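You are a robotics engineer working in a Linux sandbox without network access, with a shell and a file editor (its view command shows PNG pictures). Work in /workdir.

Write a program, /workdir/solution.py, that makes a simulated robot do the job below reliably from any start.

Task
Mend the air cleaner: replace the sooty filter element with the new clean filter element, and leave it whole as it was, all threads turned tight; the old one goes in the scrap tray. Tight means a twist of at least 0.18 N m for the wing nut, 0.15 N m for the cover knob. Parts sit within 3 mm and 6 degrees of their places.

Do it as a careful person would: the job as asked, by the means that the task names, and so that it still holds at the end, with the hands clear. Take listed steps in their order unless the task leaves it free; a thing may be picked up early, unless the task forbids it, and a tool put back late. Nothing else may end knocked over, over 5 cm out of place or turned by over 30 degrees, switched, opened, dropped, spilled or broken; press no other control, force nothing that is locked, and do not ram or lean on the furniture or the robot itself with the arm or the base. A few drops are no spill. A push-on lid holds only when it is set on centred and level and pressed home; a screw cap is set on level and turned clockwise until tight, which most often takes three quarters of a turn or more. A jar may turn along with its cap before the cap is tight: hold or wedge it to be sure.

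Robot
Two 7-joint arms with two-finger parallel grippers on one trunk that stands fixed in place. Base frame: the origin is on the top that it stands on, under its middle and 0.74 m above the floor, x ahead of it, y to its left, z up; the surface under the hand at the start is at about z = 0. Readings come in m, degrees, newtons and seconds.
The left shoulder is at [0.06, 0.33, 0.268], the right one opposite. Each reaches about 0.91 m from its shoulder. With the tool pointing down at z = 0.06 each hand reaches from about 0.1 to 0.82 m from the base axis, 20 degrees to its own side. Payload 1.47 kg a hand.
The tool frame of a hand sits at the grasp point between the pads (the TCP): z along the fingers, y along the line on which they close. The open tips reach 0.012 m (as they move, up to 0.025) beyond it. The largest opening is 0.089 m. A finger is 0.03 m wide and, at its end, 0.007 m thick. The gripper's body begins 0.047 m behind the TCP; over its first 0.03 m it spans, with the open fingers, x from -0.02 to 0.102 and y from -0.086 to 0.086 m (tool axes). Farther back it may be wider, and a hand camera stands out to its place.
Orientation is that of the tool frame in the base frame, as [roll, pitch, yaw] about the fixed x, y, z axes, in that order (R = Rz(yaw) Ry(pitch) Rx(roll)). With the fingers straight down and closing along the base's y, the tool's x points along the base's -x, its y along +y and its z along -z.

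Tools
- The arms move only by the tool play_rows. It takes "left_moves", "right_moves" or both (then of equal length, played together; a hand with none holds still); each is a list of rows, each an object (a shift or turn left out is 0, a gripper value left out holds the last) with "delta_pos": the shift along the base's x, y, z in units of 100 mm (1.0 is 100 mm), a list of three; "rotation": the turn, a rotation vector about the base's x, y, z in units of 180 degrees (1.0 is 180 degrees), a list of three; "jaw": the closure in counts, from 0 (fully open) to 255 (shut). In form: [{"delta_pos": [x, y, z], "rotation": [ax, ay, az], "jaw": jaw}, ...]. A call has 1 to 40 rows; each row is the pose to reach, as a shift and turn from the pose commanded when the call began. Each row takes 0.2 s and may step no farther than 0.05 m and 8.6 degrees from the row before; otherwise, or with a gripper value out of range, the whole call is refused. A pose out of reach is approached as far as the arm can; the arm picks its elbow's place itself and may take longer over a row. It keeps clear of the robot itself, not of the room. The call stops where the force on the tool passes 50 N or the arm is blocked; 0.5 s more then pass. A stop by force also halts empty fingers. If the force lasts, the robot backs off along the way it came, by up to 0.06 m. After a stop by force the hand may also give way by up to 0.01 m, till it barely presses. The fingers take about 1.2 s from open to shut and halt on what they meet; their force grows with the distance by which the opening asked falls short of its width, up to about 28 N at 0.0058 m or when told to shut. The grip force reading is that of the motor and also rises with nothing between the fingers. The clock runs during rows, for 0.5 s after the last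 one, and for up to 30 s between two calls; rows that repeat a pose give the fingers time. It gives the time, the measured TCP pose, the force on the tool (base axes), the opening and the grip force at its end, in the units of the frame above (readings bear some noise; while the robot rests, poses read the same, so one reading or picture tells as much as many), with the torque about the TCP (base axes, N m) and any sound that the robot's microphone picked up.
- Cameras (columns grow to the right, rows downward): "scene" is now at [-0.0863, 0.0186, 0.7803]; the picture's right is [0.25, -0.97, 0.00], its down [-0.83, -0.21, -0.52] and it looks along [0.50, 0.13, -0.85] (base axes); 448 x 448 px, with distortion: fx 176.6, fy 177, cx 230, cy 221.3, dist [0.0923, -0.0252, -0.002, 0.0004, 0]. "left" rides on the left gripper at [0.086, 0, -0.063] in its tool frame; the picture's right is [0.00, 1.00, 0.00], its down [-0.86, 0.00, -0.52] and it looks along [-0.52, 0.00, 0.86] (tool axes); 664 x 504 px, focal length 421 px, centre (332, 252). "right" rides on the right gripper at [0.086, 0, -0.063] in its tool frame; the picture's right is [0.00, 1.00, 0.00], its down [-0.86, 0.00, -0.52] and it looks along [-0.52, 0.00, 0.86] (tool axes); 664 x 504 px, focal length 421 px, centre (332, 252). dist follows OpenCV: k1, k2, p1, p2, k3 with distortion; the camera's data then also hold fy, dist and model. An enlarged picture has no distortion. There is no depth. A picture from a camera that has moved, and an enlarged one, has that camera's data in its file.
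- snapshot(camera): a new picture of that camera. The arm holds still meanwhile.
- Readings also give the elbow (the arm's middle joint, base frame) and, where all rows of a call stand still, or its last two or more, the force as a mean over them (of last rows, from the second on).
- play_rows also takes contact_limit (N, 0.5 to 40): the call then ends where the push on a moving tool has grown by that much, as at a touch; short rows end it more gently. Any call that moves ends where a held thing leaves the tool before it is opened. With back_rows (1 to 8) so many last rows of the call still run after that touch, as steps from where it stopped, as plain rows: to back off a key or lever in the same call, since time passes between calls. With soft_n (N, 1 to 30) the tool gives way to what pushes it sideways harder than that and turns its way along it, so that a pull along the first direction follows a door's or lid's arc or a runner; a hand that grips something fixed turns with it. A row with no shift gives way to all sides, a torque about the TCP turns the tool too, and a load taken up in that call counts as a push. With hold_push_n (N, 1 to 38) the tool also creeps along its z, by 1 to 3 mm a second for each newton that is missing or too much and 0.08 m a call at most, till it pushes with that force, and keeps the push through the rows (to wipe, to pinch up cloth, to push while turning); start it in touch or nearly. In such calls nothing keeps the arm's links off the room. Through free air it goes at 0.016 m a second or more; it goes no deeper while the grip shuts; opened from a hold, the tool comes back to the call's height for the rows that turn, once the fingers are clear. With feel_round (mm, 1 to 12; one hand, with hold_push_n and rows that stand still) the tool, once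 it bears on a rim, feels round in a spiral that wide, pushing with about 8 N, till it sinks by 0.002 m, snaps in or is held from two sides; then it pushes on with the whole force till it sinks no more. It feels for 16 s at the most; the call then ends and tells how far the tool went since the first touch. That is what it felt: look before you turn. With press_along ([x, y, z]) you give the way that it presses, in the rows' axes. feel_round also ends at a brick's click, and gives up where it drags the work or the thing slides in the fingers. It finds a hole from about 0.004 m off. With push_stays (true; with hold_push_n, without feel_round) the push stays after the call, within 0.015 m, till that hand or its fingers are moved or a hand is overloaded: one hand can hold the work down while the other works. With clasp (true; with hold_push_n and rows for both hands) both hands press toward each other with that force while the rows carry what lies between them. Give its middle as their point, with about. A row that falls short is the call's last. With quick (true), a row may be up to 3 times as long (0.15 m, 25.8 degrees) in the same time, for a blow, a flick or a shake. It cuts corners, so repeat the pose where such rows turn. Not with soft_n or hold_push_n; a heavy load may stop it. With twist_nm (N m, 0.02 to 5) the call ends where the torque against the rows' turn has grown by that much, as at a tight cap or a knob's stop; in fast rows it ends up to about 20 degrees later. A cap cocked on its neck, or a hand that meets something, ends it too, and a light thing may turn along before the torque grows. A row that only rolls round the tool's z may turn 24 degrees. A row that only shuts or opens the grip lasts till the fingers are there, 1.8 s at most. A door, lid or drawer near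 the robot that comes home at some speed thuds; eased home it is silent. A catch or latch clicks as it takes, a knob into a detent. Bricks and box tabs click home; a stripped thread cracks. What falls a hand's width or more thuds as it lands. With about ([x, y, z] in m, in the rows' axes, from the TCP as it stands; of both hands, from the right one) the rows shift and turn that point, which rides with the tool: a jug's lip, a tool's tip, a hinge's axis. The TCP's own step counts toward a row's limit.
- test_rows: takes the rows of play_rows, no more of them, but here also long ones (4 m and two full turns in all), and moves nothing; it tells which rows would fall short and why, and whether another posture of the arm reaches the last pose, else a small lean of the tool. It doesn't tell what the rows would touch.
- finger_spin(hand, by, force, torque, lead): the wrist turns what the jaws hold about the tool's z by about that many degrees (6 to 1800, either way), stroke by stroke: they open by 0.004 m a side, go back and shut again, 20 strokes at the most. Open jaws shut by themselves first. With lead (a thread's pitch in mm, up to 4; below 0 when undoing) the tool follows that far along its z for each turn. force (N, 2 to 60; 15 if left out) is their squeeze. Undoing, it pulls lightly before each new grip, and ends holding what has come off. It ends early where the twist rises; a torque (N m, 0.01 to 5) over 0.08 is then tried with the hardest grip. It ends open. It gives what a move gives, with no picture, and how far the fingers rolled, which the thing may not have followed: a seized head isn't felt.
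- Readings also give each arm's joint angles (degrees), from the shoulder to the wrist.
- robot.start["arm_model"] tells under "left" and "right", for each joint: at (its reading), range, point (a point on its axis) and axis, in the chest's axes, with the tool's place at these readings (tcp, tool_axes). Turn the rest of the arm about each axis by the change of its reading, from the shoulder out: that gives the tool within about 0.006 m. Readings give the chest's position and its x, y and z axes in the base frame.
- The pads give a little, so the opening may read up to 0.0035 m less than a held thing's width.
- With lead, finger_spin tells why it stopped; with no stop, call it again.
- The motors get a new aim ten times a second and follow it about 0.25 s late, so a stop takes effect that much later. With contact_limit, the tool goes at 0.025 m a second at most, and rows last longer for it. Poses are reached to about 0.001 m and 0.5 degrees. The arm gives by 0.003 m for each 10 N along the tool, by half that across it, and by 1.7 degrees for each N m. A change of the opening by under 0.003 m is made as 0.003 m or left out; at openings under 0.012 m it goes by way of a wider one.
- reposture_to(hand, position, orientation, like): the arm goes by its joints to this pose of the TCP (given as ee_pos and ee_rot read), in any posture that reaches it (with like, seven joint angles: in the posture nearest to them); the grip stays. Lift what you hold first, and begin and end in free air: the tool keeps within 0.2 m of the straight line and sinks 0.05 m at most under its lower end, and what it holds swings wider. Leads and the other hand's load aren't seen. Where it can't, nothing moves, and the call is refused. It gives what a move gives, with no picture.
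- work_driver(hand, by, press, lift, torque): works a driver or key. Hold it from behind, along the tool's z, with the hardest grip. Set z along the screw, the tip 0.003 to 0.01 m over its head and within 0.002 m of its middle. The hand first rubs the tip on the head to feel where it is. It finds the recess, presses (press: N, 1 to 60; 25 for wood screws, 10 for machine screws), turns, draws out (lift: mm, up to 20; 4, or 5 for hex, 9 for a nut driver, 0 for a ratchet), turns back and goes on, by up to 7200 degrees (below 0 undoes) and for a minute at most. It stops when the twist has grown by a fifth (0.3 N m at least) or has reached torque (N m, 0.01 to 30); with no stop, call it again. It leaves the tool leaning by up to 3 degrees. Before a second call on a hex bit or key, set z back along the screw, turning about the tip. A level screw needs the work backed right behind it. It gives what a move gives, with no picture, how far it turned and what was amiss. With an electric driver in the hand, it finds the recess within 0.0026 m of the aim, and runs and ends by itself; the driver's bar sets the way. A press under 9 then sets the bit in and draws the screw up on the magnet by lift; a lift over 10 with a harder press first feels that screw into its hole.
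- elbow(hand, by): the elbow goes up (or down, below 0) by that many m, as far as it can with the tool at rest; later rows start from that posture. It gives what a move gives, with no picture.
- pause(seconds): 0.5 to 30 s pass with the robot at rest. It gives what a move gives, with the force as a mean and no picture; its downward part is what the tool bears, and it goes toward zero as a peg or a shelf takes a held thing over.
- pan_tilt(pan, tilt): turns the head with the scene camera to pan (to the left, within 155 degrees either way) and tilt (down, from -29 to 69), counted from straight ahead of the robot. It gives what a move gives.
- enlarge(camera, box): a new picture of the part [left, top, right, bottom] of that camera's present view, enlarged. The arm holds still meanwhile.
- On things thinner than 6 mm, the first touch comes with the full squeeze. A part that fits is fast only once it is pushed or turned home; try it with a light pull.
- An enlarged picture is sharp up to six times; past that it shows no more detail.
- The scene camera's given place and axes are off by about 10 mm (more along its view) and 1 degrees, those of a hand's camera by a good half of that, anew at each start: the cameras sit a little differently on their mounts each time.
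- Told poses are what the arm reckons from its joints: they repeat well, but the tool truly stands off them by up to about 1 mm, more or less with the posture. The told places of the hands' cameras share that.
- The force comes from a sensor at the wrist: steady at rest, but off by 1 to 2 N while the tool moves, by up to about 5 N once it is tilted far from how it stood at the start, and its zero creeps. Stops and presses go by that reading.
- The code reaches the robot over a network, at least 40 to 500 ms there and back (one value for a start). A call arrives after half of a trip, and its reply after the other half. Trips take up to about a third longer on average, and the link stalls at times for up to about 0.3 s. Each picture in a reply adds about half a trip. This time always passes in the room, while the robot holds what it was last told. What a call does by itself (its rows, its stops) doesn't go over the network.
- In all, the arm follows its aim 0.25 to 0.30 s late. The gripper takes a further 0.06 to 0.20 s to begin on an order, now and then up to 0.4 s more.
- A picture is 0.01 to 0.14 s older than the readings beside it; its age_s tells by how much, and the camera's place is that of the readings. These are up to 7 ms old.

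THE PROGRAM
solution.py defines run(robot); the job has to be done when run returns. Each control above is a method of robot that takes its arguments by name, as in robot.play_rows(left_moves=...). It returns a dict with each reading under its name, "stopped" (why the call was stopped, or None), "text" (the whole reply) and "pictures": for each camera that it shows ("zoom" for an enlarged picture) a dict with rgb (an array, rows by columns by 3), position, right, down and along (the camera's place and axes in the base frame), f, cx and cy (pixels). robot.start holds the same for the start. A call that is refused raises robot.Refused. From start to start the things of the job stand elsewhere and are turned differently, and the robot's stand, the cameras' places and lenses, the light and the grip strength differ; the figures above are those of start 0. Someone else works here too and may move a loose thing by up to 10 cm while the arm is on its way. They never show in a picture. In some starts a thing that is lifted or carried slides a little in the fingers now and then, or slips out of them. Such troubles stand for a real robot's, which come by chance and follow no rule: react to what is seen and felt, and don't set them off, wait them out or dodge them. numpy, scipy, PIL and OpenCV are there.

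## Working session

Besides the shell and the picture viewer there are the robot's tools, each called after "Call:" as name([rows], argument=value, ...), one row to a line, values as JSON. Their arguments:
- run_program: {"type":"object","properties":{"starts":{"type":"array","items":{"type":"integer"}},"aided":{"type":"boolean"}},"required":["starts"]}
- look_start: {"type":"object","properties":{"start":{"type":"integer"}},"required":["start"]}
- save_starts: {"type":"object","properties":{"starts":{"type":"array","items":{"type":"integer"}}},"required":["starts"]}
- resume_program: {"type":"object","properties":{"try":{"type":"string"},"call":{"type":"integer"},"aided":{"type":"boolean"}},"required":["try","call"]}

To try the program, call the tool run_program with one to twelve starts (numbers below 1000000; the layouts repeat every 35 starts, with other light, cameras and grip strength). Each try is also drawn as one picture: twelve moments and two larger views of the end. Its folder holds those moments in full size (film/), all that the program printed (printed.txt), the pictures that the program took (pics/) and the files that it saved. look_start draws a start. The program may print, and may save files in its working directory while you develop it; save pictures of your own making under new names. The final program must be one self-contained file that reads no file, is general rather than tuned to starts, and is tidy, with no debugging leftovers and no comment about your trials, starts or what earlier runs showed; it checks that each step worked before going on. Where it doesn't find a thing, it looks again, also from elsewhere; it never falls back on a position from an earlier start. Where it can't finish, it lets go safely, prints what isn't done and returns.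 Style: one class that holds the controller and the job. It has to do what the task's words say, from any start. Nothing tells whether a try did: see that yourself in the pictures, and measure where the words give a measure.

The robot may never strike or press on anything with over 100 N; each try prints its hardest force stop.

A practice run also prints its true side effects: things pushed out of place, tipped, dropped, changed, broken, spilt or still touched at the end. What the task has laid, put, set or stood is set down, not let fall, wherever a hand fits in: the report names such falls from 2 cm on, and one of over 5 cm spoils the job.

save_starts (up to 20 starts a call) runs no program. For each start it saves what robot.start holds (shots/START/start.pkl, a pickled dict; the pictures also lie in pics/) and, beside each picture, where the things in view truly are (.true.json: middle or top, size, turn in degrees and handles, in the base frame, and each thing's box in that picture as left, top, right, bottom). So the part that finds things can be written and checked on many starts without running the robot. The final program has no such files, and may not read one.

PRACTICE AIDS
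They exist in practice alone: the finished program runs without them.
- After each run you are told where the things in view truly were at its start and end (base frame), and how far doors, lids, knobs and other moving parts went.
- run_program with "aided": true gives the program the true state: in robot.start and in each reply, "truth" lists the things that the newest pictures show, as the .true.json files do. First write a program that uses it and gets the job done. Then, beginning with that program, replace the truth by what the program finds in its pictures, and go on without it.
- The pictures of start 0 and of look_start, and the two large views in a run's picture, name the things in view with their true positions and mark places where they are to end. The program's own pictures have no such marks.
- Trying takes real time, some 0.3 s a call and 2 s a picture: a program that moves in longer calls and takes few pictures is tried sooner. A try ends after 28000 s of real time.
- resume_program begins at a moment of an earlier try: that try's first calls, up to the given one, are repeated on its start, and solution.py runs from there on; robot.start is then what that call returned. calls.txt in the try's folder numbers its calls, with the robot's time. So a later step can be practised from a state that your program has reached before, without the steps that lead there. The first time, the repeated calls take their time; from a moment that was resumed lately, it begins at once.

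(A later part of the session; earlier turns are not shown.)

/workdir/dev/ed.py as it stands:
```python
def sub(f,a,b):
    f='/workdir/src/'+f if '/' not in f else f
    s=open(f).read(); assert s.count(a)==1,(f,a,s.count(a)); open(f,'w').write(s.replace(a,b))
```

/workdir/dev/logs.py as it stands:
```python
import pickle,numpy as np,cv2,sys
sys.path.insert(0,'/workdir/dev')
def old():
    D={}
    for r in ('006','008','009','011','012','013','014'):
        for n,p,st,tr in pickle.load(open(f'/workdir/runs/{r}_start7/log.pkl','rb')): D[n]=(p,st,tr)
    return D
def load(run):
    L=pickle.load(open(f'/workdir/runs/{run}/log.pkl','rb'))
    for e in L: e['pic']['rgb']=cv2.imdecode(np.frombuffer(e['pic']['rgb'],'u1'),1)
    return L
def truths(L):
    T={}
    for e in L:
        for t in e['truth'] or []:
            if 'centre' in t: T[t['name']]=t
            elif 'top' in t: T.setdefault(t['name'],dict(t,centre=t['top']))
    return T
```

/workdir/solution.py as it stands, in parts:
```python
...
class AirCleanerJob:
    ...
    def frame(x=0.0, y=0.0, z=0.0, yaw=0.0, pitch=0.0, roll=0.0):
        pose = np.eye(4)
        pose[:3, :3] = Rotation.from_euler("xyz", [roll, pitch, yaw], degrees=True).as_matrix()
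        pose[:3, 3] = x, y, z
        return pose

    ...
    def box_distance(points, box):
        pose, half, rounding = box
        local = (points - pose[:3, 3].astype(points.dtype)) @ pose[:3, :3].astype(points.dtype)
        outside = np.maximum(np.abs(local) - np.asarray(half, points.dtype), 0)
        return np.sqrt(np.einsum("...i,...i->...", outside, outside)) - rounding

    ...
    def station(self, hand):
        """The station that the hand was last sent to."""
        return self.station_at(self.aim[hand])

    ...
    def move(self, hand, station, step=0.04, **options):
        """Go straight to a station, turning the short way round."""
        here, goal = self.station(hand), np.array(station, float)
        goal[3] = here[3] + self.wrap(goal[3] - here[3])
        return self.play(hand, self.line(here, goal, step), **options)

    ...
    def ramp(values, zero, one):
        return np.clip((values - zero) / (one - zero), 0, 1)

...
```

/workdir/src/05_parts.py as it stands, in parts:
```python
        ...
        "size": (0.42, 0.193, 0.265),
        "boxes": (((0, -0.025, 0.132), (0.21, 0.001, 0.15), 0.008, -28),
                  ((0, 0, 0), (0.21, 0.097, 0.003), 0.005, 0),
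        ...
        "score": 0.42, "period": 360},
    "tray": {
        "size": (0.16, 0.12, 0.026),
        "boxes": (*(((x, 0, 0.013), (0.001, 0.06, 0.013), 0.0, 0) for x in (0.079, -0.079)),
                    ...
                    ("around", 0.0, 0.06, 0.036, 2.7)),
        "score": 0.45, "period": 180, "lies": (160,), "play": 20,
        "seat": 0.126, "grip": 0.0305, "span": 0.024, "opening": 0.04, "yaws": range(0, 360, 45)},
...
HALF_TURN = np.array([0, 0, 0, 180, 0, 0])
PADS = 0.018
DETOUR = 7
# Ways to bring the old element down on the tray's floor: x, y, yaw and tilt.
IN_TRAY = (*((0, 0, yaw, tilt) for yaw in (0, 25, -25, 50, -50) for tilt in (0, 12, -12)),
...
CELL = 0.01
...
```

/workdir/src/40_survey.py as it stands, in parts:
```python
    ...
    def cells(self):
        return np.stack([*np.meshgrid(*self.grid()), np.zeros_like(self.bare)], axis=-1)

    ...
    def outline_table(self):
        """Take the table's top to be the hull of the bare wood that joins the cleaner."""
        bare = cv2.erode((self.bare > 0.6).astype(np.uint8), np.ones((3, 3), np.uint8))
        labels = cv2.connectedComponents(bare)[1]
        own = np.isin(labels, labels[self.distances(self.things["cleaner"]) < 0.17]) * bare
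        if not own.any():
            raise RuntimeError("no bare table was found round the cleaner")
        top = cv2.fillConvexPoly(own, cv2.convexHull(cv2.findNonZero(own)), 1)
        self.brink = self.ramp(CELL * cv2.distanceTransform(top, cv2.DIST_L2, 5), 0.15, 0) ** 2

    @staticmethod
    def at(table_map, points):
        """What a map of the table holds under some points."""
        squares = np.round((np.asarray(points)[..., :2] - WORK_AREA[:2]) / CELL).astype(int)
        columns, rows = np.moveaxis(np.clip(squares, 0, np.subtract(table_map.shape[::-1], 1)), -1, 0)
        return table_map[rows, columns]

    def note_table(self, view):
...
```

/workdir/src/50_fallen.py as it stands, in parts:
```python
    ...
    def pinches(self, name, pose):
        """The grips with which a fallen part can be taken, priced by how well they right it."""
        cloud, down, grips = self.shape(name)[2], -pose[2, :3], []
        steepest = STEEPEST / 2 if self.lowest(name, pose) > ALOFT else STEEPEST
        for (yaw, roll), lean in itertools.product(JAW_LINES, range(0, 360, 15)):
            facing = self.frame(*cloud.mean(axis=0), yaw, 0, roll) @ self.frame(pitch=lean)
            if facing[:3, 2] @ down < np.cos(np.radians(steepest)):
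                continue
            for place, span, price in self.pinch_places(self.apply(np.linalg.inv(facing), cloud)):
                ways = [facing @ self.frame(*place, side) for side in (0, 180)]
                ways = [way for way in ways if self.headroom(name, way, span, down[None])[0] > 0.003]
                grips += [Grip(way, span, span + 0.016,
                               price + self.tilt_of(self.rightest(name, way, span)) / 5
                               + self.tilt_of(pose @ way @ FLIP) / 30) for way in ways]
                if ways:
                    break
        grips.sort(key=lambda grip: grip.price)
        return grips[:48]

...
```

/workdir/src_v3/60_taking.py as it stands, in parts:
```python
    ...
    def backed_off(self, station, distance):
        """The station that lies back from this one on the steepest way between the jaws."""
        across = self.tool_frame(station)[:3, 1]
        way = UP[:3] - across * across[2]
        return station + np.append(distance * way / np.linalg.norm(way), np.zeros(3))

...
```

```bash
cd /workdir; cat src/60_taking.py src/65_placing.py
```

```text
    # ------------------------------------------------------------------ taking parts

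    def upright(self, pose, z=0.0):
        return self.frame(*pose[:2, 3], z, self.yaw_of(pose))

    def place_of(self, name):
        return self.things["cleaner"] @ self.stack[name] if name in self.stack else self.things[name]

    def grip(self, name, yaw=0.0, lean=0.0):
        """The grip on a standing part with this turn and lean of the hand. An upright one is best,
        and so is the one with which the part came off the cleaner."""
        part = PARTS[name]
        height = part["grip"] - PADS + 0.013 * abs(np.sin(np.radians(lean)))
        pads = self.frame(part.get("slack", 0) * lean / 60, 0, height, 0, lean, 180)
        change = abs(self.wrap(yaw - self.grasps.get(name, yaw)))
        return Grip(self.frame(yaw=yaw) @ pads @ self.frame(z=-PADS), part["span"], part["opening"],
                    abs(lean) / 12 + (0 if change < 1 else 4 if change > 179 else 30))

    def backed_off(self, station, distance):
        """The station that lies back from this one on the steepest way between the jaws."""
        across = self.tool_frame(station)[:3, 1]
        way = UP[:3] - across * across[2]
        return station + np.append(distance * way / np.linalg.norm(way), np.zeros(3))

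    def grasp_paths(self, name, pose, leans=UPRIGHT):
        """For each way to take a part, the stations that the hand has to pass, and its grip."""
        threaded = name in self.stack and "twist" in PARTS[name]
        if name in self.things and self.fallen(pose):
            grips = self.pinches(name, pose)
        else:
            pose = self.upright(pose, pose[2, 3])
            yaws = np.arange(0, 360, 15) - self.yaw_of(pose) if threaded else PARTS[name]["yaws"]
            grips = [self.grip(name, yaw, lean) for yaw, lean in itertools.product(yaws, leans)]
        if not grips:
            return np.zeros((0, 3, 6)), grips
        foot = self.lowest(name, pose)
        low = np.array([self.station_at(pose @ grip.pose) for grip in grips])
        high = low + UP * (CLEAR_Z - foot if foot > ALOFT else 0.08)
        near = np.array([self.backed_off(station, 0.045) for station in low])
        stops = (high, near, low, low + HALF_TURN, high + HALF_TURN)
        return np.stack(stops[:5 if threaded else 3], axis=1), grips

    def in_the_way(self, name):
        """What the hand can't keep clear of when it takes a part."""
        return name, *self.surroundings(name, self.place_of(name))[1]

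    def effort(self, hand, paths, opening, ignore):
        """How awkward the best of these paths is for an arm; infinite if it can follow none."""
        choices = self.best_postures(hand, paths, self.hand_balls(opening), ignore,
                                     other_posture=self.rests.get(self.other(hand)))
        return choices[0][2] if choices else np.inf

    def effort_to_take(self, hand, name, leans=UPRIGHT):
        paths, grips = self.grasp_paths(name, self.place_of(name), leans)
        if not grips:
            return np.inf
        return self.effort(hand, paths, max(grip.opening for grip in grips), self.in_the_way(name))

    def sight_cleaner(self, view):
        """Measure the cleaner anew, since the arm's reckoning varies a little with its posture."""
        pose, merit = self.measure([view], [("cleaner", np.eye(4))], self.things["cleaner"],
                                   (0.003, 0.003, 0.002, 0.6, 0, 0), self.mounted() + view["held"])
        if merit > 0.5:
            self.things["cleaner"] = self.upright(pose)

    def sight_on_cleaner(self, view, name):
        """Measure the uppermost part on the cleaner; tell whether it shows about at its seat."""
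        self.sight_cleaner(view)
        others = [(other, pose) for other, pose in self.mounted() if other != name]
        threaded = "twist" in PARTS[name]
        reach = ((0.0005, 0.0005, 0.005, PARTS[name]["period"] / 2, 0, 0) if threaded
                 else (0.004, 0.004, 0.005, 8, 3, 3))
        pose, merit = self.measure([view], [(name, np.eye(4))], self.place_of(name), reach, others,
                                   ("cleaner",))
        if merit > SURE:
            self.stack[name] = np.linalg.inv(self.things["cleaner"]) @ pose
        return merit > SURE

    def sight_on_table(self, view, name):
        """Measure a loose thing; tell whether it shows about where and as it is expected."""
        last = self.things[name]
        base = self.upright(last, last[2, 3])
        lie = np.linalg.inv(base) @ last
        turn = PARTS[name]["period"] / 2 if "twist" in PARTS[name] and not self.fallen(last) else 20
        around, ignore = self.surroundings(name, last)
        pose, merit = self.measure([view], [(name, lie)], base, (0.016, 0.016, 0.0015, turn, 0, 0),
                                   around + view["held"], ignore)
        if merit > SURE:
            self.things[name] = self.upright(pose, last[2, 3]) @ lie
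        return merit > SURE

    def line_up(self, hand, name, leans):
        """Bring the open hand over a part and look. Returns the path and the grip, or two None."""
        blind = []
        for _ in range(3):
            paths, grips = self.grasp_paths(name, self.place_of(name), leans)
            if not grips:
                break
            prices = np.array([grip.price for grip in grips], float)
            for yaw in blind:
                prices += 10 * (np.abs(self.wrap(paths[:, 0, 3] - yaw)) < 50)
            k = self.approach(hand, paths, max(grip.opening for grip in grips),
                              self.in_the_way(name), prices)
            if k is None:
                break
            self.set_jaws(hand, grips[k].opening)
            view, here = self.look(hand), self.station(hand)
            if name in self.stack and not self.sight_on_cleaner(view, name):
                blind.append(here[3])
            elif name in self.things and not self.sight_on_table(view, name):
                blind.append(here[3])
                self.find(hand, name)
            else:
                for path, grip in zip(*self.grasp_paths(name, self.place_of(name), leans)):
                    if (np.abs(self.wrap(path[0, 3:] - here[3:])).sum() < 7.5
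                            and np.linalg.norm(path[0, :2] - here[:2]) < 0.012):
                        return path, grip
        return None, None

    def take(self, hand, name, leans):
        """Grasp a part and lift it, off its thread if it has one; tell whether the hand has it."""
        path, grip = self.line_up(hand, name, leans)
        if path is None:
            return False
        part, on_cleaner = PARTS[name], name in self.stack
        self.spans[hand] = grip.span
        self.move(hand, path[0])
        self.move(hand, path[1] + UP * on_cleaner * max(0, 0.215 - path[1, 2]))
        taken = self.move(hand, path[2], step=0.005, contact_limit=6)
        if taken and on_cleaner and "twist" in part:
            taken, grip = self.unscrew(hand, name), self.grip(name)
        elif taken:
            self.set_jaws(hand, grip.span - 0.005 if "soft" in part else 0.0)
            taken = self.feels(hand)
        if not taken:
            self.let_go(hand, grip.opening, path[0, 2])
            return False
        if on_cleaner and "twist" not in part:
            self.grasps.setdefault(name, self.yaw_of(grip.pose))
        self.loads[hand] = name, np.linalg.inv(grip.pose)
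        (self.stack if on_cleaner else self.things).pop(name)
        self.move_to_height(hand, path[0, 2], step=0.01)
        self.check_load()
        return True

    def feels(self, hand):
        """Whether the jaws press on something of the right breadth; in doubt, they feel twice."""
        for _ in range(2):
            if (-0.008 < self.width(hand) - self.spans[hand] < 0.005
                    and self.state[hand + "_grip_force"] > 0.6):
                return True
            self.call("pause", seconds=0.5)
        return False

    def holder(self):
        return next((hand for hand in SIDE if self.loads[hand]), None)

    def check_load(self):
        if self.holder() and not self.feels(self.holder()):
            raise self.Slipped

    def askew(self, hand):
        """Whether the load sits otherwise in the jaws than it does in a plain upright grip."""
        name, held = self.loads[hand]
        grip = np.linalg.inv(held)
        return (np.linalg.norm(grip[:3, 3] - (0, 0, PARTS[name]["grip"])) > 0.006
                or self.tilt_of(grip @ FLIP) > 8)

    def sight_load(self, hand, view):
        """Measure how the load sits in the jaws, which may squeeze it flatter."""
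        name, held = self.loads[hand]
        squeeze = np.diag([1, self.width(hand) / self.spans[hand] if "soft" in PARTS[name] else 1, 1, 1])
        best = SURE
        for play in sorted({3, PARTS[name].get("play", 3)}):
            pose, merit = self.measure([view], [(name, squeeze @ FLIP @ held)], view["tool"] @ FLIP,
                                       (0.008, 0.0015, 0.012, play, 12, 0))
            if merit > best:
                best, view["held"] = merit, [(name, pose @ FLIP @ held)]
                self.loads[hand] = name, np.linalg.inv(view["tool"]) @ pose @ FLIP @ held
            if merit > 0.75:
                break

    def carry(self, hand, paths, ignore=(), prices=0.0):
        """Take the load to the start of one of the paths and see how it sits in the jaws there.
        Returns the path's number and the view, or two None."""
        k = self.approach(hand, paths, ignore=ignore, prices=prices)
        self.check_load()
        if k is None:
            return None, None
        view = self.look(hand)
        self.sight_load(hand, view)
        return k, view

    # ------------------------------------------------------------------ setting parts down

    def station_for(self, hand, pose):
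        """The station at which the load has this pose."""
        return self.station_at(pose @ np.linalg.inv(self.loads[hand][1]))

    def lower(self, hand, z, guarded):
        """Sink till the load touches, which is expected at height z. Returns how much higher it
        did; the last stretch is gone with a light touch."""
        sinking = self.station(hand)[2] < z + guarded or self.move_to_height(hand, z + guarded)
        if sinking and self.move_to_height(hand, z + 0.006, step=0.004, contact_limit=4):
            self.move_to_height(hand, z - 0.005, step=0.002, contact_limit=3)
        self.check_load()
        return self.station(hand)[2] - z

    def let_go(self, hand, opening, height):
        """Open the jaws and rise to a height, with the hand upright again if it leant but little."""
        self.loads[hand] = None
        self.set_jaws(hand, opening)
        clear = self.backed_off(self.station(hand), 0.035)
        self.move(hand, clear, step=0.012)
        tilted = self.tilt_of(self.frame(*clear)) > 10
        self.move(hand, [*clear[:2], max(height, clear[2]), clear[3], *clear[4:] * tilted])

    def set_down(self, hand, pose):
        """Rest the load on the table or in the tray, at a pose under the hand, and let go of it."""
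        name, goal, hover = self.loads[hand][0], self.station_for(hand, pose), self.station(hand)[2]
        self.move(hand, [*goal[:2], hover, *goal[3:]])
        if self.lower(hand, goal[2], 0.035) > 0.016:
            self.move_to_height(hand, hover)
            self.shun(pose)
            return False
        opening = self.spans[hand] + 0.016 if self.askew(hand) else PARTS[name]["opening"]
        self.let_go(hand, opening, goal[2] + 0.08)
        self.things[name] = pose
        return True

    def drop_paths(self, grip, poses):
        """The paths on which a hand looks at these places, sets a part down there and leaves."""
        low = np.array([self.station_at(pose @ grip) for pose in poses])
        return np.stack([low + 0.21 * UP, low, [self.backed_off(each, 0.035) for each in low]], axis=1)

    def resting_pose(self, hand):
        name, held = self.loads[hand]
        return self.rightest(name, np.linalg.inv(held), self.spans[hand])

    def set_aside(self, hand, heir=None):
        """Set the load down on bare table, where the heir, if there is one, can take it upright.
        What can't be held upright is left leaning so that it tips onto its foot."""
        name, held = self.loads[hand]
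        spots, lie = self.spots({hand, heir or hand}, name), self.resting_pose(hand)
        for first in range(0, len(spots), 6):
            offers = [(self.frame(*spot, yaw), price)
                      for spot, price in spots[first:first + 6] for yaw in range(0, 360, 45)]
            if heir:
                offers = self.within_reach(heir, name, offers)
            if not offers:
                continue
            poses, prices = zip(*offers)
            k, view = self.carry(hand, self.drop_paths(lie @ np.linalg.inv(held), poses), prices=prices)
            if view:
                self.note_table(view)
                if self.at(self.leeway(name), poses[k][:3, 3]) < 0.004:
                    return False
                if not self.set_down(hand, poses[k] @ self.resting_pose(hand)):
                    return False
                if self.fallen(self.things[name]) or not self.sight_on_table(self.look(hand), name):
                    self.find(hand, name)
                return True
        return False

    def within_reach(self, hand, name, offers):
        """Those of the offered poses at which a hand could take a part, priced by its effort."""
        paths = [self.grasp_paths(name, pose)[0] for pose, _ in offers]
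        choices = self.best_postures(hand, np.concatenate(paths),
                                     self.hand_balls(PARTS[name]["opening"]), height=SAFE_Z,
                                     other_posture=self.rests.get(self.other(hand)))
        efforts = {k // len(paths[0]): cost for k, _, cost in reversed(choices)}
        return [(offers[k][0], offers[k][1] + cost) for k, cost in efforts.items()]

    def tray_poses(self):
        return [self.things["tray"] @ self.frame(x, y, TRAY_FLOOR + 0.0008 * abs(tilt), yaw + flip, tilt)
                for x, y, yaw, tilt in IN_TRAY for flip in (0, 180)]

    def scrap(self, hand):
        """Stand the load in the scrap tray, and check that it is in there."""
        (name, held), before = self.loads[hand], self.things["tray"]
        if self.askew(hand):
            self.set_aside(hand, hand)
            return False
        prices = np.repeat(np.abs(IN_TRAY) @ (60, 60, 0.05, 0.3), 2)
        k, view = self.carry(hand, self.drop_paths(np.linalg.inv(held), self.tray_poses()),
                             ("tray",), prices)
        if view is None:
            return False
        if not self.sight_on_table(view, "tray"):
            self.find(hand, "tray")
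            return False
        if (abs(self.wrap(self.yaw_of(self.things["tray"]) - self.yaw_of(before))) > 25
                or not self.set_down(hand, self.tray_poses()[k])):
            return False
        self.things[name] = self.upright(self.things[name], TRAY_FLOOR)
        view = self.look(hand)
        for each in ("tray", name):
            if not self.sight_on_table(view, each):
                self.find(hand, each)
        cloud = self.apply(np.linalg.inv(self.things["tray"]) @ self.place_of(name), self.shape(name)[2])
        return bool(np.all(np.abs(cloud[:, :2]) < np.array(PARTS["tray"]["size"][:2]) / 2 + 0.004))
```

```bash
cd /workdir; cat src/70_fitting.py src/80_job.py src/90_run.py; cat dev/d_log.py dev/d_full.py dev/d_drop.py
```

```text
    # ------------------------------------------------------------------ fitting parts

    def seat_of(self, name, yaw):
        """Where a part belongs on the cleaner; the sleeve has to follow the element."""
        below = self.stack.get("new element", np.eye(4)) if name == "sleeve" else np.eye(4)
        return self.things["cleaner"] @ self.upright(below, PARTS[name]["seat"]) @ self.frame(yaw=yaw)

    def seated(self, name):
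        """Whether a part on the cleaner was last seen at its seat."""
        x, y, z, yaw, pitch, roll = self.numbers_of(self.stack[name])
        turn = 0.0 if "twist" in PARTS[name] else self.wrap(yaw, 180)
        return (np.linalg.norm([x, y, z - PARTS[name]["seat"]]) < 0.0027
                and np.linalg.norm([turn, pitch, roll]) < 4.5)

    def fit(self, hand):
        """Put the load on the cleaner, screw it tight if it has a thread, and check how it sits."""
        name = self.loads[hand][0]
        part, threaded = PARTS[name], "twist" in PARTS[name]
        if self.askew(hand):
            self.set_aside(hand, hand)
            return False
        yaws = range(0, 360, 15) if threaded else (0, 180)
        low = np.array([self.station_for(hand, self.seat_of(name, yaw)) for yaw in yaws])
        high = low + UP * (CLEAR_Z - part["seat"])
        stops = (high, low, low - HALF_TURN, high - HALF_TURN) if threaded else (high, low)
        prices = (0, 8) if name in self.grasps else 0
        k, view = self.carry(hand, np.stack(stops, axis=1), ("cleaner",), prices)
        if view is None or self.askew(hand):
            return False
        self.sight_cleaner(view)
        seat = self.seat_of(name, yaws[k])
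        if threaded:
            seat = seat @ self.frame(yaw=low[k, 3] - self.station_for(hand, seat)[3])
        goal = self.station_for(hand, seat)
        self.move(hand, [*goal[:2], high[k, 2], *goal[3:]])
        short = self.lower(hand, goal[2] + 0.0045 * threaded, 0.183 - part["seat"])
        if short > 0.003 or threaded and not self.screw_on(hand, name, seat):
            self.move_to_height(hand, high[k, 2], step=0.01)
            return False
        self.let_go(hand, part["opening"], CLEAR_Z + 0.02)
        self.stack[name] = np.linalg.inv(self.things["cleaner"]) @ seat
        return self.sight_on_cleaner(self.look(hand), name) and self.seated(name)

    # ------------------------------------------------------------------ threads

    def roll(self, hand, turn, lead=0.0, **options):
        """Turn the hand about the upright through its grasp point, following a thread."""
        here = self.plumb(*self.station(hand)[:4])
        goal = here + self.plumb(0, 0, lead * turn / 360, turn)
        return self.play(hand, self.line(here, goal, turn=23), **options)

    def regrip(self, hand, name, start, turn):
        """Let go of a threaded part, roll back by about this turn to start, and shut the jaws."""
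        here = self.station(hand)
        centred = self.plumb(*start[:3], here[3])
        back = self.plumb(*start[:3], here[3] + turn + self.wrap(start[3] - here[3] - turn))
        self.play(hand, [PARTS[name]["opening"], *self.line(here, centred),
                         *self.line(centred, back, turn=23), 0.0])

    def on_thread(self, hand):
        """Whether what the jaws hold resists a light pull."""
        force, height, z = self.force(hand)[2], self.tool(hand)[2, 3], self.station(hand)[2]
        self.move_to_height(hand, z + 0.003)
        resists = self.force(hand)[2] < force - 2.5 and self.tool(hand)[2, 3] < height + 0.0007
        resists = resists or not self.move_to_height(hand, z + 0.008, step=0.002, contact_limit=4)
        if resists:
            self.move_to_height(hand, z)
        return resists

    def unscrew(self, hand, name):
        """Undo a thread by half turns, till a light pull lifts the part."""
        start = self.station(hand)
        ahead = (self.yaw_of(self.place_of(name)) - start[3]) % PARTS[name]["period"]
        self.roll(hand, ahead)
        self.set_jaws(hand, 0.0)
        for count in range(25):
            self.roll(hand, 180 if count else 180 - ahead, LEAD)
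            if not self.feels(hand):
                return False
            if not self.on_thread(hand):
                return True
            start[2] += LEAD / 2 * (count < 13)
            self.regrip(hand, name, start, -180)
        return False

    def twist(self, hand):
        return self.state[hand + "_ft_torque"][2]

    def start_thread(self, hand, seat):
        """Turn the load half round about its own axis; tell whether its thread has taken."""
        circle = np.array([self.station_for(hand, seat @ self.frame(yaw=-yaw))
                           for yaw in np.arange(0, 181, 7.5)])
        circle[:, 2] = self.station(hand)[2] - 0.0007
        for _ in range(2):
            self.play(hand, circle)
            if self.on_thread(hand):
                return True
            self.play(hand, circle[::-1] + 0.002 * UP)
        return False

    def screw_on(self, hand, name, seat):
        """Run the load down its thread by half turns and tighten it by small ones. The twist is
        read right after each of those, since the pads creep, and judged by the last three."""
        start = self.plumb(*seat[:2, 3], seat[2, 3] + PARTS[name]["grip"] + 0.001, self.station(hand)[3])
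        if not self.start_thread(hand, seat):
            return False
        idle = []
        for _ in range(24):
            self.regrip(hand, name, start, 180)
            idle.append(self.twist(hand))
            if self.roll(hand, -180, LEAD, twist_nm=0.12):
                continue
            twists = [0.0, 0.0]
            while (left := 90 + self.wrap(self.station(hand)[3] - start[3] + 90)) > 2:
                if not self.roll(hand, -min(left, 4)):
                    return False
                twists.append(self.twist(hand) - np.median(idle))
                if np.mean(twists[-3:]) > PARTS[name]["twist"]:
                    return True
        return False

    # ------------------------------------------------------------------ the job

    def effort_to_scrap(self, hand):
        paths = self.drop_paths(self.grip("old element").pose, self.tray_poses())
        return self.effort(hand, paths, ELEMENT["opening"], ("tray",))

    def choose_hand(self):
        """The arm that has the easier work at the cleaner and can do the most without help."""
        costs = {}
        for hand in SIDE:
            costs[hand] = sum(min(self.effort_to_take(hand, name), 200) for name in ("nut", "sleeve"))
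            costs[hand] += min(self.effort_to_take(hand, "new element"), DETOUR)
            costs[hand] += min(self.effort_to_scrap(hand), DETOUR)
            costs[hand] += 2 * max(0, 10 - len(self.spots([hand], "cover")))
        return min(costs, key=costs.get)

    def choose_taker(self, name, hand, setbacks):
        """Which hand is to take a part that this one needs, and how it may lean; None if no hand
        can get at it."""
        efforts = {}
        for way in itertools.product((hand, self.other(hand)),
                                     [UPRIGHT] if name in self.stack else [UPRIGHT, LEANS]):
            taker, leans = way
            extra = DETOUR + (taker not in self.mounts) + 2 * (leans == LEANS) if efforts else 0
            extra += 0.7 * DETOUR * setbacks[way]
            if extra < min(efforts.values(), default=np.inf):
                efforts[way] = self.effort_to_take(taker, name, leans) + extra
        return min(efforts, key=efforts.get) if min(efforts.values()) < np.inf else None

    def pick_up(self, name, hand, way, setbacks):
        """Take a part in the chosen way. If there is none, look at it closely, and then drag it."""
        if way:
            self.take_turn(way[0])
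            if self.take(way[0], name, way[1]):
                return
            self.shun(self.place_of(name))
        elif name in self.things:
            if setbacks[None] and self.lowest(name, self.things[name]) < ALOFT:
                self.drag(name)
            else:
                self.take_turn(hand)
                self.find(hand, name)
        setbacks[way] += 1
        if setbacks.total() > 8:
            raise RuntimeError(f"the {name} could not be taken")

    def transfer(self, name, hand, deliver=None):
        """Have a hand take a part and deliver it, or just see to it that it could. The other hand
        passes on what is out of its reach, and takes over if it keeps failing."""
        setbacks, failures = Counter(), 0
        for _ in range(24):
            try:
                if not self.holder():
                    way = self.choose_taker(name, hand, setbacks)
                    if way == (hand, UPRIGHT) and not deliver and not self.fallen(self.place_of(name)):
                        return
                    self.pick_up(name, hand, way, setbacks)
                if deliver and self.loads[hand] and deliver(hand):
                    return
                if self.holder():
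                    failures += 1
                    hand = hand if failures % 4 else self.other(hand)
                    if not (deliver and self.loads[hand]) or failures % 4 == 2:
                        self.set_aside(self.holder(), hand)
                        setbacks.clear()
            except self.Slipped:
                self.find_slipped(self.holder())
        raise RuntimeError(f"the {name} could not be moved to its place")

    def mend(self):
        self.survey()
        for hand in SIDE:
            self.rest(hand)
        hand = self.choose_hand()
        for name in reversed(AS_FOUND[1:]):
            self.transfer(name, hand, self.set_aside)
        self.transfer("new element", hand)
        efforts = {arm: self.effort_to_scrap(arm) + DETOUR * (arm != hand) for arm in SIDE}
        self.transfer("old element", min(efforts, key=efforts.get), self.scrap)
        self.undone.remove("old element")
        for name in AS_LEFT:
            self.transfer(name, hand, self.fit)
            self.undone.remove(name)
        for hand in SIDE:
            self.rest(hand)

    def give_up(self, reason):
        """Say what isn't done, set down whatever is held and take the hands away."""
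        print(f"Not finished: {reason}. Not put in place: {', '.join(self.undone) or 'nothing'}.")
        for hand in SIDE:
            with contextlib.suppress(self.robot.Refused, self.Slipped, RuntimeError):
                if self.loads[hand]:
                    self.set_aside(hand)
            with contextlib.suppress(self.robot.Refused, self.Slipped):
                if self.loads[hand]:
                    height = self.station(hand)[2]
                    self.move_to_height(hand, 0.02, step=0.005, contact_limit=4)
                    self.let_go(hand, self.spans[hand] + 0.016, height)
                self.rest(hand)


def run(robot):
    job = AirCleanerJob(robot)
    try:
        job.mend()
    except (RuntimeError, robot.Refused) as trouble:
        job.give_up(trouble)

import sys,pickle,time
np.set_printoptions(precision=4,suppress=True,linewidth=200)
TRUE={'cleaner':'filter cover','leaflet':'air cleaner leaflet','tray':'scrap tray','new element':'clean filter element','old element':'sooty filter element','sleeve':'foam sleeve','plate':'filter plate','nut':'wing nut','cover':'filter cover','knob':'cover knob'}
T0=time.time()
class Dev(AirCleanerJob):
    ncall=0; truth={}; fresh={}; nview=0
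    def say(self,*a): print('[%d %.0f %.0f]'%(self.ncall,self.state['time'],time.time()-T0),*a)
    def call(self,control,**a):
        t=time.time()
        try: rep=super().call(control,**a)
        except self.robot.Refused as e:
            self.say('   REFUSED',control,e); raise
        except self.Slipped:
            self.ncall+=1; self.say('SLIPPED in',control); raise
        self.ncall+=1
        if rep.get('truth'):
            self.fresh={t['name']:t for t in rep['truth'] if 'centre' in t}; self.truth.update(self.fresh)
        if control=='snapshot':
            p=dict(rep['pictures'][a['camera']]); p['rgb']=cv2.imencode('.jpg',p['rgb'],[cv2.IMWRITE_JPEG_QUALITY,98,cv2.IMWRITE_JPEG_SAMPLING_FACTOR,cv2.IMWRITE_JPEG_SAMPLING_FACTOR_444])[1].tobytes()
            self.nview+=1
            with open('log.pkl','ab') as f: pickle.dump(dict(n=self.ncall,hand=a['camera'],pic=p,state={k:v for k,v in self.state.items() if k not in('pictures','arm_model')},truth=rep.get('truth'),mem=self.memory()),f)
            self.say('   look',self.nview-1,a['camera'],self.station(a['camera']))
        elif control=='test_rows': self.say('   test',rep['text'][:200])
        elif control!='pause':
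            h=a.get('hand') or ('left' if 'left_moves' in a else 'right')
            extra=[l for l in rep['text'].split('\n') if not l.startswith(('left_','right_','time','chest','head')) and 'joints allow' not in l and l.strip()]
            self.say('  ',control[:4],h[0],len(a.get(h+'_moves',())),{k:v for k,v in a.items() if k not in('hand','left_moves','right_moves','position','orientation','like')} or '',np.array([*self.state[h+'_ee_pos'],self.state[h+'_ee_rot'][2]]),'w',self.width(h),self.state[h+'_grip_force'],'F',self.force(h),'Tz',self.state[h+'_ft_torque'][2],'q',np.round(self.state[h+'_joint angles']).astype(int),(' | '.join(extra))[:260])
        return rep
    def memory(self): return {k:getattr(self,k) for k in('lenses','mounts','wood','bare','brink','things','stack','loads','spans','grasps','rests','aim','hand') if hasattr(self,k)}
    def off(self,name,pose):
        t=self.fresh.get(TRUE[name]) or self.truth.get(TRUE[name])
        if not t: return ''
        c=self.apply(pose,(0,0,t['size'][2]/2))
        return 'err %s %s%s'%(np.round([*(c[:2]-t['centre'][:2])*1000,(pose[2,3]-t['foot_top_z'][0])*1000*(name!='cleaner'),self.wrap(self.yaw_of(pose)-t['yaw'],PARTS[name]['period'])],1),'tilt %s'%t['tilt'] if t['tilt'] else '','' if TRUE[name] in self.fresh else '(old)')
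    def search(self,name,views,*a,**k):
        t=time.time(); pose,sc=super().search(name,views,*a,**k); self.say('search',name,len(views),self.numbers_of(pose)[:4],'%.2f'%sc,self.off(name,pose),'%.1fs'%(time.time()-t)); return pose,sc
    def measure(self,views,group,pose,reach,*a,**k):
        t=time.time(); p,m=super().measure(views,group,pose,reach,*a,**k); d=self.numbers_of(np.linalg.inv(pose)@p)
        self.say('measure',group[0][0],'shift',np.round([*d[:3]*1000,*d[3:]],1),'merit %.2f'%m,self.off(group[0][0],p@group[0][1]),'%.1fs'%(time.time()-t)); return p,m
    def approach(self,hand,options,*a,**k):
        t=time.time(); r=super().approach(hand,options,*a,**k); self.say('approach',hand,len(options),'->',r,'%.1fs'%(time.time()-t)); return r
    def tr(self,name):
        t=self.fresh.get(TRUE[name]); return t and 'TRUE %s yaw %s tilt %s'%(t['centre'],t['yaw'],t['tilt'])
    def make_out(self,name,views,place):
        p,m=super().make_out(name,views,place); self.say('MADE OUT',name,self.apply(p,(0,0,PARTS[name]['size'][2]/2)),'yaw %.0f tilt %.0f merit %.2f'%(self.yaw_of(p),self.tilt_of(p),m),self.tr(name)); return p,m
    def line_up(self,hand,name,leans):
        p,g=super().line_up(hand,name,leans)
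        self.say('LINE UP',hand,name,None if p is None else (p[2].round(3),'span %.4f price %.1f after %.0f'%(g.span,g.price,self.tilt_of(self.rightest(name,g.pose,g.span))))); return p,g
    def take(self,hand,name,leans):
        r=super().take(hand,name,leans); self.say('TAKE',hand,name,r); return r
    def set_down(self,hand,pose):
        self.say('SET DOWN',self.loads[hand][0],'tilt %.0f'%self.tilt_of(pose),self.station_for(hand,pose).round(3)); r=super().set_down(hand,pose); self.say('SET DOWN ->',r); return r
    def fit(self,hand):
        n=self.loads[hand][0]; r=super().fit(hand); self.say('FIT',n,r); return r
    def scrap(self,hand):
        r=super().scrap(hand); self.say('SCRAP',r); return r
    def drag(self,name):
        self.say('DRAG',name); super().drag(name)
    def find(self,hand,name):
        self.say('FIND',name); super().find(hand,name); self.say('FOUND',name,'stack' if name in self.stack else '',self.numbers_of(self.place_of(name)).round(3))
def run(robot):
    sys.stdout=open('out.txt','w',buffering=1)
    j=Dev(robot)
    try: j.mend(); print('DONE')
    except RuntimeError as e: print('GAVE UP',e); j.give_up(e)
    except Exception:
        import traceback; traceback.print_exc(file=sys.stdout)

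class Dropper(Dev):
    """Practice only: lets go of loads on the way, to exercise the recovery."""
    left=None; drops=0; chance=0.4
    def call(self,control,**a):
        h=self.holder(); rows=h and a.get(h+'_moves')
        if not h: self.left=None
        if control=='play_rows' and rows and not any('jaw' in r for r in rows):
            if self.left is None:
                r=self.dice; name=self.loads[h][0]
                p=self.chance*(0.3 if name in self.dropped else 1)
                self.left=(r.uniform(0.02,0.14) if r.uniform()<0.6 else r.uniform(0.14,0.45)) if r.uniform()<p else 1e9
            run=np.cumsum(np.linalg.norm(np.diff([[0,0,0]]+[r['delta_pos'] for r in rows],axis=0),axis=1))/10
            if run[-1]>self.left and 'contact_limit' not in a:
                k=int(np.searchsorted(run,self.left)); rows=[dict(r) for r in rows[:k+4]]
                for r in rows[k:]: r['jaw']=int(255*(1-(self.spans[h]+0.007)/OPEN))
                rows+=rows[-1:]*2
                self.dropped.add(self.loads[h][0]); self.left=None
                super().call(control,**{h+'_moves':rows[:40]}); self.say('DROPPED',self.loads[h][0],self.tool(h)[:3,3]); raise self.Slipped
            self.left-=run[-1]
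        return super().call(control,**a)
def run(robot):
    sys.stdout=open('out.txt','w',buffering=1)
    j=Dropper(robot); j.dropped=set(); j.dice=np.random.default_rng(int(abs(robot.start['right_ee_pos'][0])*1e4+robot.start['pictures']['left']['rgb'].sum()))
    try: j.mend(); print('DONE')
    except RuntimeError as e: print('GAVE UP',e); j.give_up(e)
    except Exception:
        import traceback; traceback.print_exc(file=sys.stdout)
```

```bash
cd /workdir; cp -r src src_v4; cat dev/plan.py; cat dev/ed.py; cat dev/sum.sh
```

```text
import sys,pickle,time,os,glob; sys.path[:0]=['/workdir','/workdir/dev']
import solution as S,mock,numpy as np,cv2
from logs import load
from logs2 import load2
np.set_printoptions(precision=3,suppress=True,linewidth=200)
T=pickle.load(open('/workdir/dev/truth.pkl','rb'))
class M(mock.Mock):
    def pause(s,seconds): s.t+=0.8; return s.reply()
    def test_rows(s,**k): return {'text':''}
    def reply(s):
        r=super().reply()
        for h in s.A: r[h+'_grip_force']=28
        return r
class J(S.AirCleanerJob):
    verbose=False; mingap=1; notes=[]
    def survey(self):
        s=self.s; f=f'/workdir/dev/cache/{s}.pkl'
        if not os.path.exists(f):
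            runs=sorted(glob.glob(f'/workdir/runs/02[2-9]_start{s}/log.pkl'))
            L=load2(runs[0].split('/')[3]) if runs else load(T[s]['run']); keep=dict(self.state)
            V=[self.view_of(h,self.robot.start['pictures'][h]) for h in S.SIDE]
            for e in L: self.state.update(e['state']); V.append(self.view_of(e['hand'],e['pic']))
            self.take_stock(V,("cleaner", "leaflet", "tray", "new element")); self.state=keep
            pickle.dump((self.things,self.bare_table(V)),open(f,'wb'))
        self.things,self.bare=pickle.load(open(f,"rb")); self.outline_table()
        for n in ('cleaner','new element'):
            t=T[s].get({'cleaner':'filter cover','new element':'clean filter element'}[n]); self.things[n]=self.frame(*t['centre'][:2],0,t['yaw'])
        for hand in sorted(S.SIDE, key=lambda hand: -S.SIDE[hand] * self.station(hand)[1]): self.rest(hand)
    def call(self,c,**a):
        h=self.holder(); p=h and self.tool(h)[:3,3]; r=super().call(c,**a)
        if h and c in('play_rows','reposture_to'):
            q=self.tool(h)[:3,3]; self.tracks.append([p,q]); d=np.linalg.norm(q-p); self.carried+=d; self.exposed+=d*(self.at(self.brink,np.linspace(p,q,10))>0.8).mean()
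        return r
    def look(self,hand): self.aim[hand]=self.tool(hand); return {'tool':self.tool(hand),'held':[]}
    def measure(self,views,group,pose,*a,**k): return pose,0.9
    def note_table(self,v): pass
    def calibrate(self,hand):
        V=[]
        for height, aside in ((0.32, 0.07), (0.32, -0.07), (0.24, 0.0)): V+=self.look_from_above(hand, self.things["cleaner"], height, V, aside)
        self.notes.append('cal %s %s'%(hand[0],[(round(self.yaw_of(v['tool'])),float(round(v['tool'][2,3],2))) for v in V])); self.mounts[hand]=np.eye(4)
    def set_jaws(self,hand,w):
        r=super().set_jaws(hand,w)
        if w<self.span+1e-4: self.robot.w[hand]=self.span; self.state[hand+'_width']=r=self.span
        return r
    def take(self,hand,name,leans):
        self.span=S.PARTS[name]['span']; r=super().take(hand,name,leans); self.notes.append(('' if r else '!!')+hand[0]+':'+name[:3]+('/%.0f'%self.station(hand)[4] if len(leans)>1 else '')); return r
    def unscrew(self,hand,name):
        st=self.station(hand)
        for i in range(2): self.roll(hand,180); self.regrip(hand,name,st,-180)
        self.roll(hand,180); self.set_jaws(hand,0); return True
    def screw_on(self,hand,name,seat):
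        st=self.station(hand)
        for i in range(2): self.roll(hand,-180); self.regrip(hand,name,st,180)
        self.roll(hand,-90); self.set_jaws(hand,0); return True
    def lower(self,hand,z,g): self.move_to_height(hand,z); return 0
    def approach(self,hand,options,width=None,ignore=(),prices=0.0):
        k=super().approach(hand,options,width,ignore,prices)
        if k is None: self.notes.append('NONE')
        else:
            tb=self.hand_balls(self.width(hand) if width is None else width,self.loads[hand]); o=np.array(options[k],float); o[:,3]+=self.station(hand)[3]-o[0,3]
            _,g,_=self.rehearse(hand,self.posture(hand)[None],o[None],tb,ignore)
            if g[0]<0.012: self.notes.append('(gap %.0f)'%(g[0]*1000))
        return k
    def set_down(self,hand,pose):
        self.placed.append((self.loads[hand][0],pose)); return super().set_down(hand,pose)
def draw(j,s):
    im=cv2.cvtColor((j.bare*200).astype('u1'),cv2.COLOR_GRAY2BGR); im[...,2]=np.maximum(im[...,2],j.brink*255); im=cv2.resize(im,None,fx=4,fy=4,interpolation=cv2.INTER_NEAREST)
    def px(p): return ((p[...,:2]-S.WORK_AREA[:2])*400+2).astype(np.int32)
    for n,p in j.first+j.placed:
        l,b,_=S.PARTS[n]['size']; c=j.apply(p,np.array([[1,1,0],[1,-1,0],[-1,-1,0],[-1,1,0]])*[l/2,b/2,0]); cv2.polylines(im,[px(c)],True,(0,0,255) if (n,p) in [] or any(p is q for _,q in j.placed) else (255,128,0),1); cv2.putText(im,n[:2],tuple(px(p[:3,3]).tolist()),0,0.35,(0,160,0),1)
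    for tr in j.tracks: cv2.polylines(im,[px(np.array(tr))],False,(0,200,200),1)
    for y in (0.33,-0.33): cv2.circle(im,tuple(px(np.array([0.06,y])).tolist()),20,(255,0,255),1)
    im=np.ascontiguousarray(np.rot90(im[::-1],1)); cv2.putText(im,str(s),(5,25),0,0.8,(0,255,255),2); return im
if __name__=='__main__':
    os.makedirs('/workdir/dev/cache',exist_ok=True)
    for s in (map(int,sys.argv[1:]) if sys.argv[1:] else range(35)):
        r=M(s); j=J(r); j.s=s; j.notes=[]; j.placed=[]; j.tracks=[]; j.carried=j.exposed=0; t=time.time(); j.span=0
        sv=j.survey
        def survey(): sv(); j.first=list(j.things.items())
        j.survey=survey
        try: j.mend()
        except RuntimeError as e: j.notes.append('GAVE UP '+str(e))
        print(s,'cpu %.0f t %.0f rep %d carried %.1f exposed %.2f'%(time.time()-t,r.t,r.nrep,j.carried,j.exposed),*j.notes,flush=True); cv2.imwrite(f'/workdir/dev/cache/{s}.png',draw(j,s))
def sub(f,a,b):
    f='/workdir/src/'+f if '/' not in f else f
    s=open(f).read(); assert s.count(a)==1,(f,a,s.count(a)); open(f,'w').write(s.replace(a,b))
#!/bin/bash
for d in /workdir/runs/$1_start*; do echo "== $(basename $d) $(grep '^\[' $d/out.txt | tail -1 | cut -d']' -f1)]"; grep -E 'TAKE.*False|FIT.*False|SCRAP False|FIND|MADE OUT|GAVE|DONE|Traceback|Error|SET DOWN -> False|DROPPED|DRAG|FIT knob True' $d/out.txt | sed 's/^\[\([0-9]*\) [0-9 ]*\]/\1/; s/  */ /g; s/MADE OUT [a-z ]*\[[^]]*\] yaw [-0-9]* /~/; s/ yaw [-0-9.]*//' | uniq | tr '\n' ';' | cut -c1-${2:-1500}; echo; done
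```

```bash
cd /workdir; cat > /tmp/e1.py <<'EOF'
import sys; sys.path.insert(0,'/workdir/dev')
from ed import sub
sub('05_parts.py','"score": 0.45, "period": 180, "lies": (160,), "play": 20,','"score": 0.45, "period": 180, "lies": (), "play": 20,')
sub('65_placing.py','clear = self.backed_off(self.station(hand), 0.035)','clear = self.backed_off(self.station(hand), RETREAT)')
sub('65_placing.py','[self.backed_off(each, 0.035) for each in low]','[self.backed_off(each, RETREAT) for each in low]')
sub('05_parts.py','PADS = 0.018\n','PADS = 0.018\nRETREAT = 0.06\n')
sub('05_parts.py','''(0.21, 0.001, 0.15), 0.008, -28)''','''(0.21, 0.001, 0.15), 0.015, -28)''')
sub('05_parts.py','''    "tray": {
''','''    "next bench": {"size": (0.6, 0.2, 0.27)},
    "tray": {
''')
sub('40_survey.py','''        """Take the table's top to be the hull of the bare wood that joins the cleaner."""
''','''        """Take the table's top to be the hull of the bare wood that joins the cleaner. A part is
        easily lost near its edge and behind the leaflet, where the next bench begins."""
''')
sub('40_survey.py','''        self.brink = self.ramp(CELL * cv2.distanceTransform(top, cv2.DIST_L2, 5), 0.15, 0) ** 2
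''','''        self.brink = self.ramp(CELL * cv2.distanceTransform(top, cv2.DIST_L2, 5), 0.15, 0) ** 2
        if "leaflet" in self.things:
            cleaner, leaflet = self.things["cleaner"], self.things["leaflet"]
            behind = leaflet @ self.frame(y=0.1), (0.21, 0.13, 1), 0
            self.brink = np.maximum(self.brink, 0.6 * self.ramp(self.box_distance(self.cells(), behind), 0.06, 0))
            away = cleaner[:3, 1] * np.sign(cleaner[:3, 1] @ (leaflet - cleaner)[:3, 3])
            edge = np.max((self.cells()[top > 0] - cleaner[:3, 3]) @ away)
            self.things["next bench"] = self.frame(*away * (edge + 0.16)) @ cleaner
''')
sub('50_fallen.py','span, down[None])[0] > 0.003]','span, down[None])[0] > 0.0015]')
sub('60_taking.py','''        taken = self.move(hand, path[2], step=0.005, contact_limit=6)
''','''        self.move(hand, path[2], step=0.005, contact_limit=6)
        taken = np.linalg.norm(self.station(hand)[:3] - path[2, :3]) < 0.003
''')
EOF
python3 /tmp/e1.py; dev/build.sh; rm -rf /tmp/mockall; mkdir /tmp/mockall; cp solution.py dev/plan.py /tmp/mockall/; cd /tmp/mockall; sed -i "s#sys.path\[:0\]=\['/workdir','/workdir/dev'\]#sys.path[:0]=['/tmp/mockall','/workdir/dev']#" plan.py; head -1 plan.py; nproc; (OMP_NUM_THREADS=1 nohup python3 plan.py $(seq 0 2 34) > a.txt 2>&1 &) ; (OMP_NUM_THREADS=1 nohup python3 plan.py $(seq 1 2 33) > b.txt 2>&1 &); sleep 240; cat a.txt b.txt
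```

```text
import sys,pickle,time,os,glob; sys.path[:0]=['/tmp/mockall','/workdir/dev']
2
Traceback (most recent call last):
  File "/tmp/mockall/plan.py", line 81, in <module>
    try: j.mend()
         ~~~~~~^^
  File "/tmp/mockall/solution.py", line 2001, in mend
    self.transfer(name, hand, self.set_aside)
    ~~~~~~~~~~~~~^^^^^^^^^^^^^^^^^^^^^^^^^^^^
  File "/tmp/mockall/solution.py", line 1982, in transfer
    self.pick_up(name, hand, way, setbacks)
    ~~~~~~~~~~~~^^^^^^^^^^^^^^^^^^^^^^^^^^^
  File "/tmp/mockall/solution.py", line 1958, in pick_up
    self.take_turn(way[0])
    ~~~~~~~~~~~~~~^^^^^^^^
  File "/tmp/mockall/solution.py", line 1162, in take_turn
    self.calibrate(hand)
    ~~~~~~~~~~~~~~^^^^^^
  File "/tmp/mockall/plan.py", line 39, in calibrate
    for height, aside in ((0.32, 0.07), (0.32, -0.07), (0.24, 0.0)): V+=self.look_from_above(hand, self.things["cleaner"], height, V, aside)
                                                                        ~~~~~~~~~~~~~~~~~~~~^^^^^^^^^^^^^^^^^^^^^^^^^^^^^^^^^^^^^^^^^^^^^^^^
  File "/tmp/mockall/solution.py", line 1105, in look_from_above
    sight = np.linspace(self.apply(self.tool_frame(options[-1][0]), self.lenses[hand]), pose[:3, 3], 20)
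                                                                    ~~~~~~~~~~~^^^^^^
KeyError: 'right'
Traceback (most recent call last):
  File "/tmp/mockall/plan.py", line 81, in <module>
    try: j.mend()
         ~~~~~~^^
  File "/tmp/mockall/solution.py", line 2001, in mend
    self.transfer(name, hand, self.set_aside)
    ~~~~~~~~~~~~~^^^^^^^^^^^^^^^^^^^^^^^^^^^^
  File "/tmp/mockall/solution.py", line 1982, in transfer
    self.pick_up(name, hand, way, setbacks)
    ~~~~~~~~~~~~^^^^^^^^^^^^^^^^^^^^^^^^^^^
  File "/tmp/mockall/solution.py", line 1958, in pick_up
    self.take_turn(way[0])
    ~~~~~~~~~~~~~~^^^^^^^^
  File "/tmp/mockall/solution.py", line 1162, in take_turn
    self.calibrate(hand)
    ~~~~~~~~~~~~~~^^^^^^
  File "/tmp/mockall/plan.py", line 39, in calibrate
    for height, aside in ((0.32, 0.07), (0.32, -0.07), (0.24, 0.0)): V+=self.look_from_above(hand, self.things["cleaner"], height, V, aside)
                                                                        ~~~~~~~~~~~~~~~~~~~~^^^^^^^^^^^^^^^^^^^^^^^^^^^^^^^^^^^^^^^^^^^^^^^^
  File "/tmp/mockall/solution.py", line 1105, in look_from_above
    sight = np.linspace(self.apply(self.tool_frame(options[-1][0]), self.lenses[hand]), pose[:3, 3], 20)
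                                                                    ~~~~~~~~~~~^^^^^^
KeyError: 'left'
```

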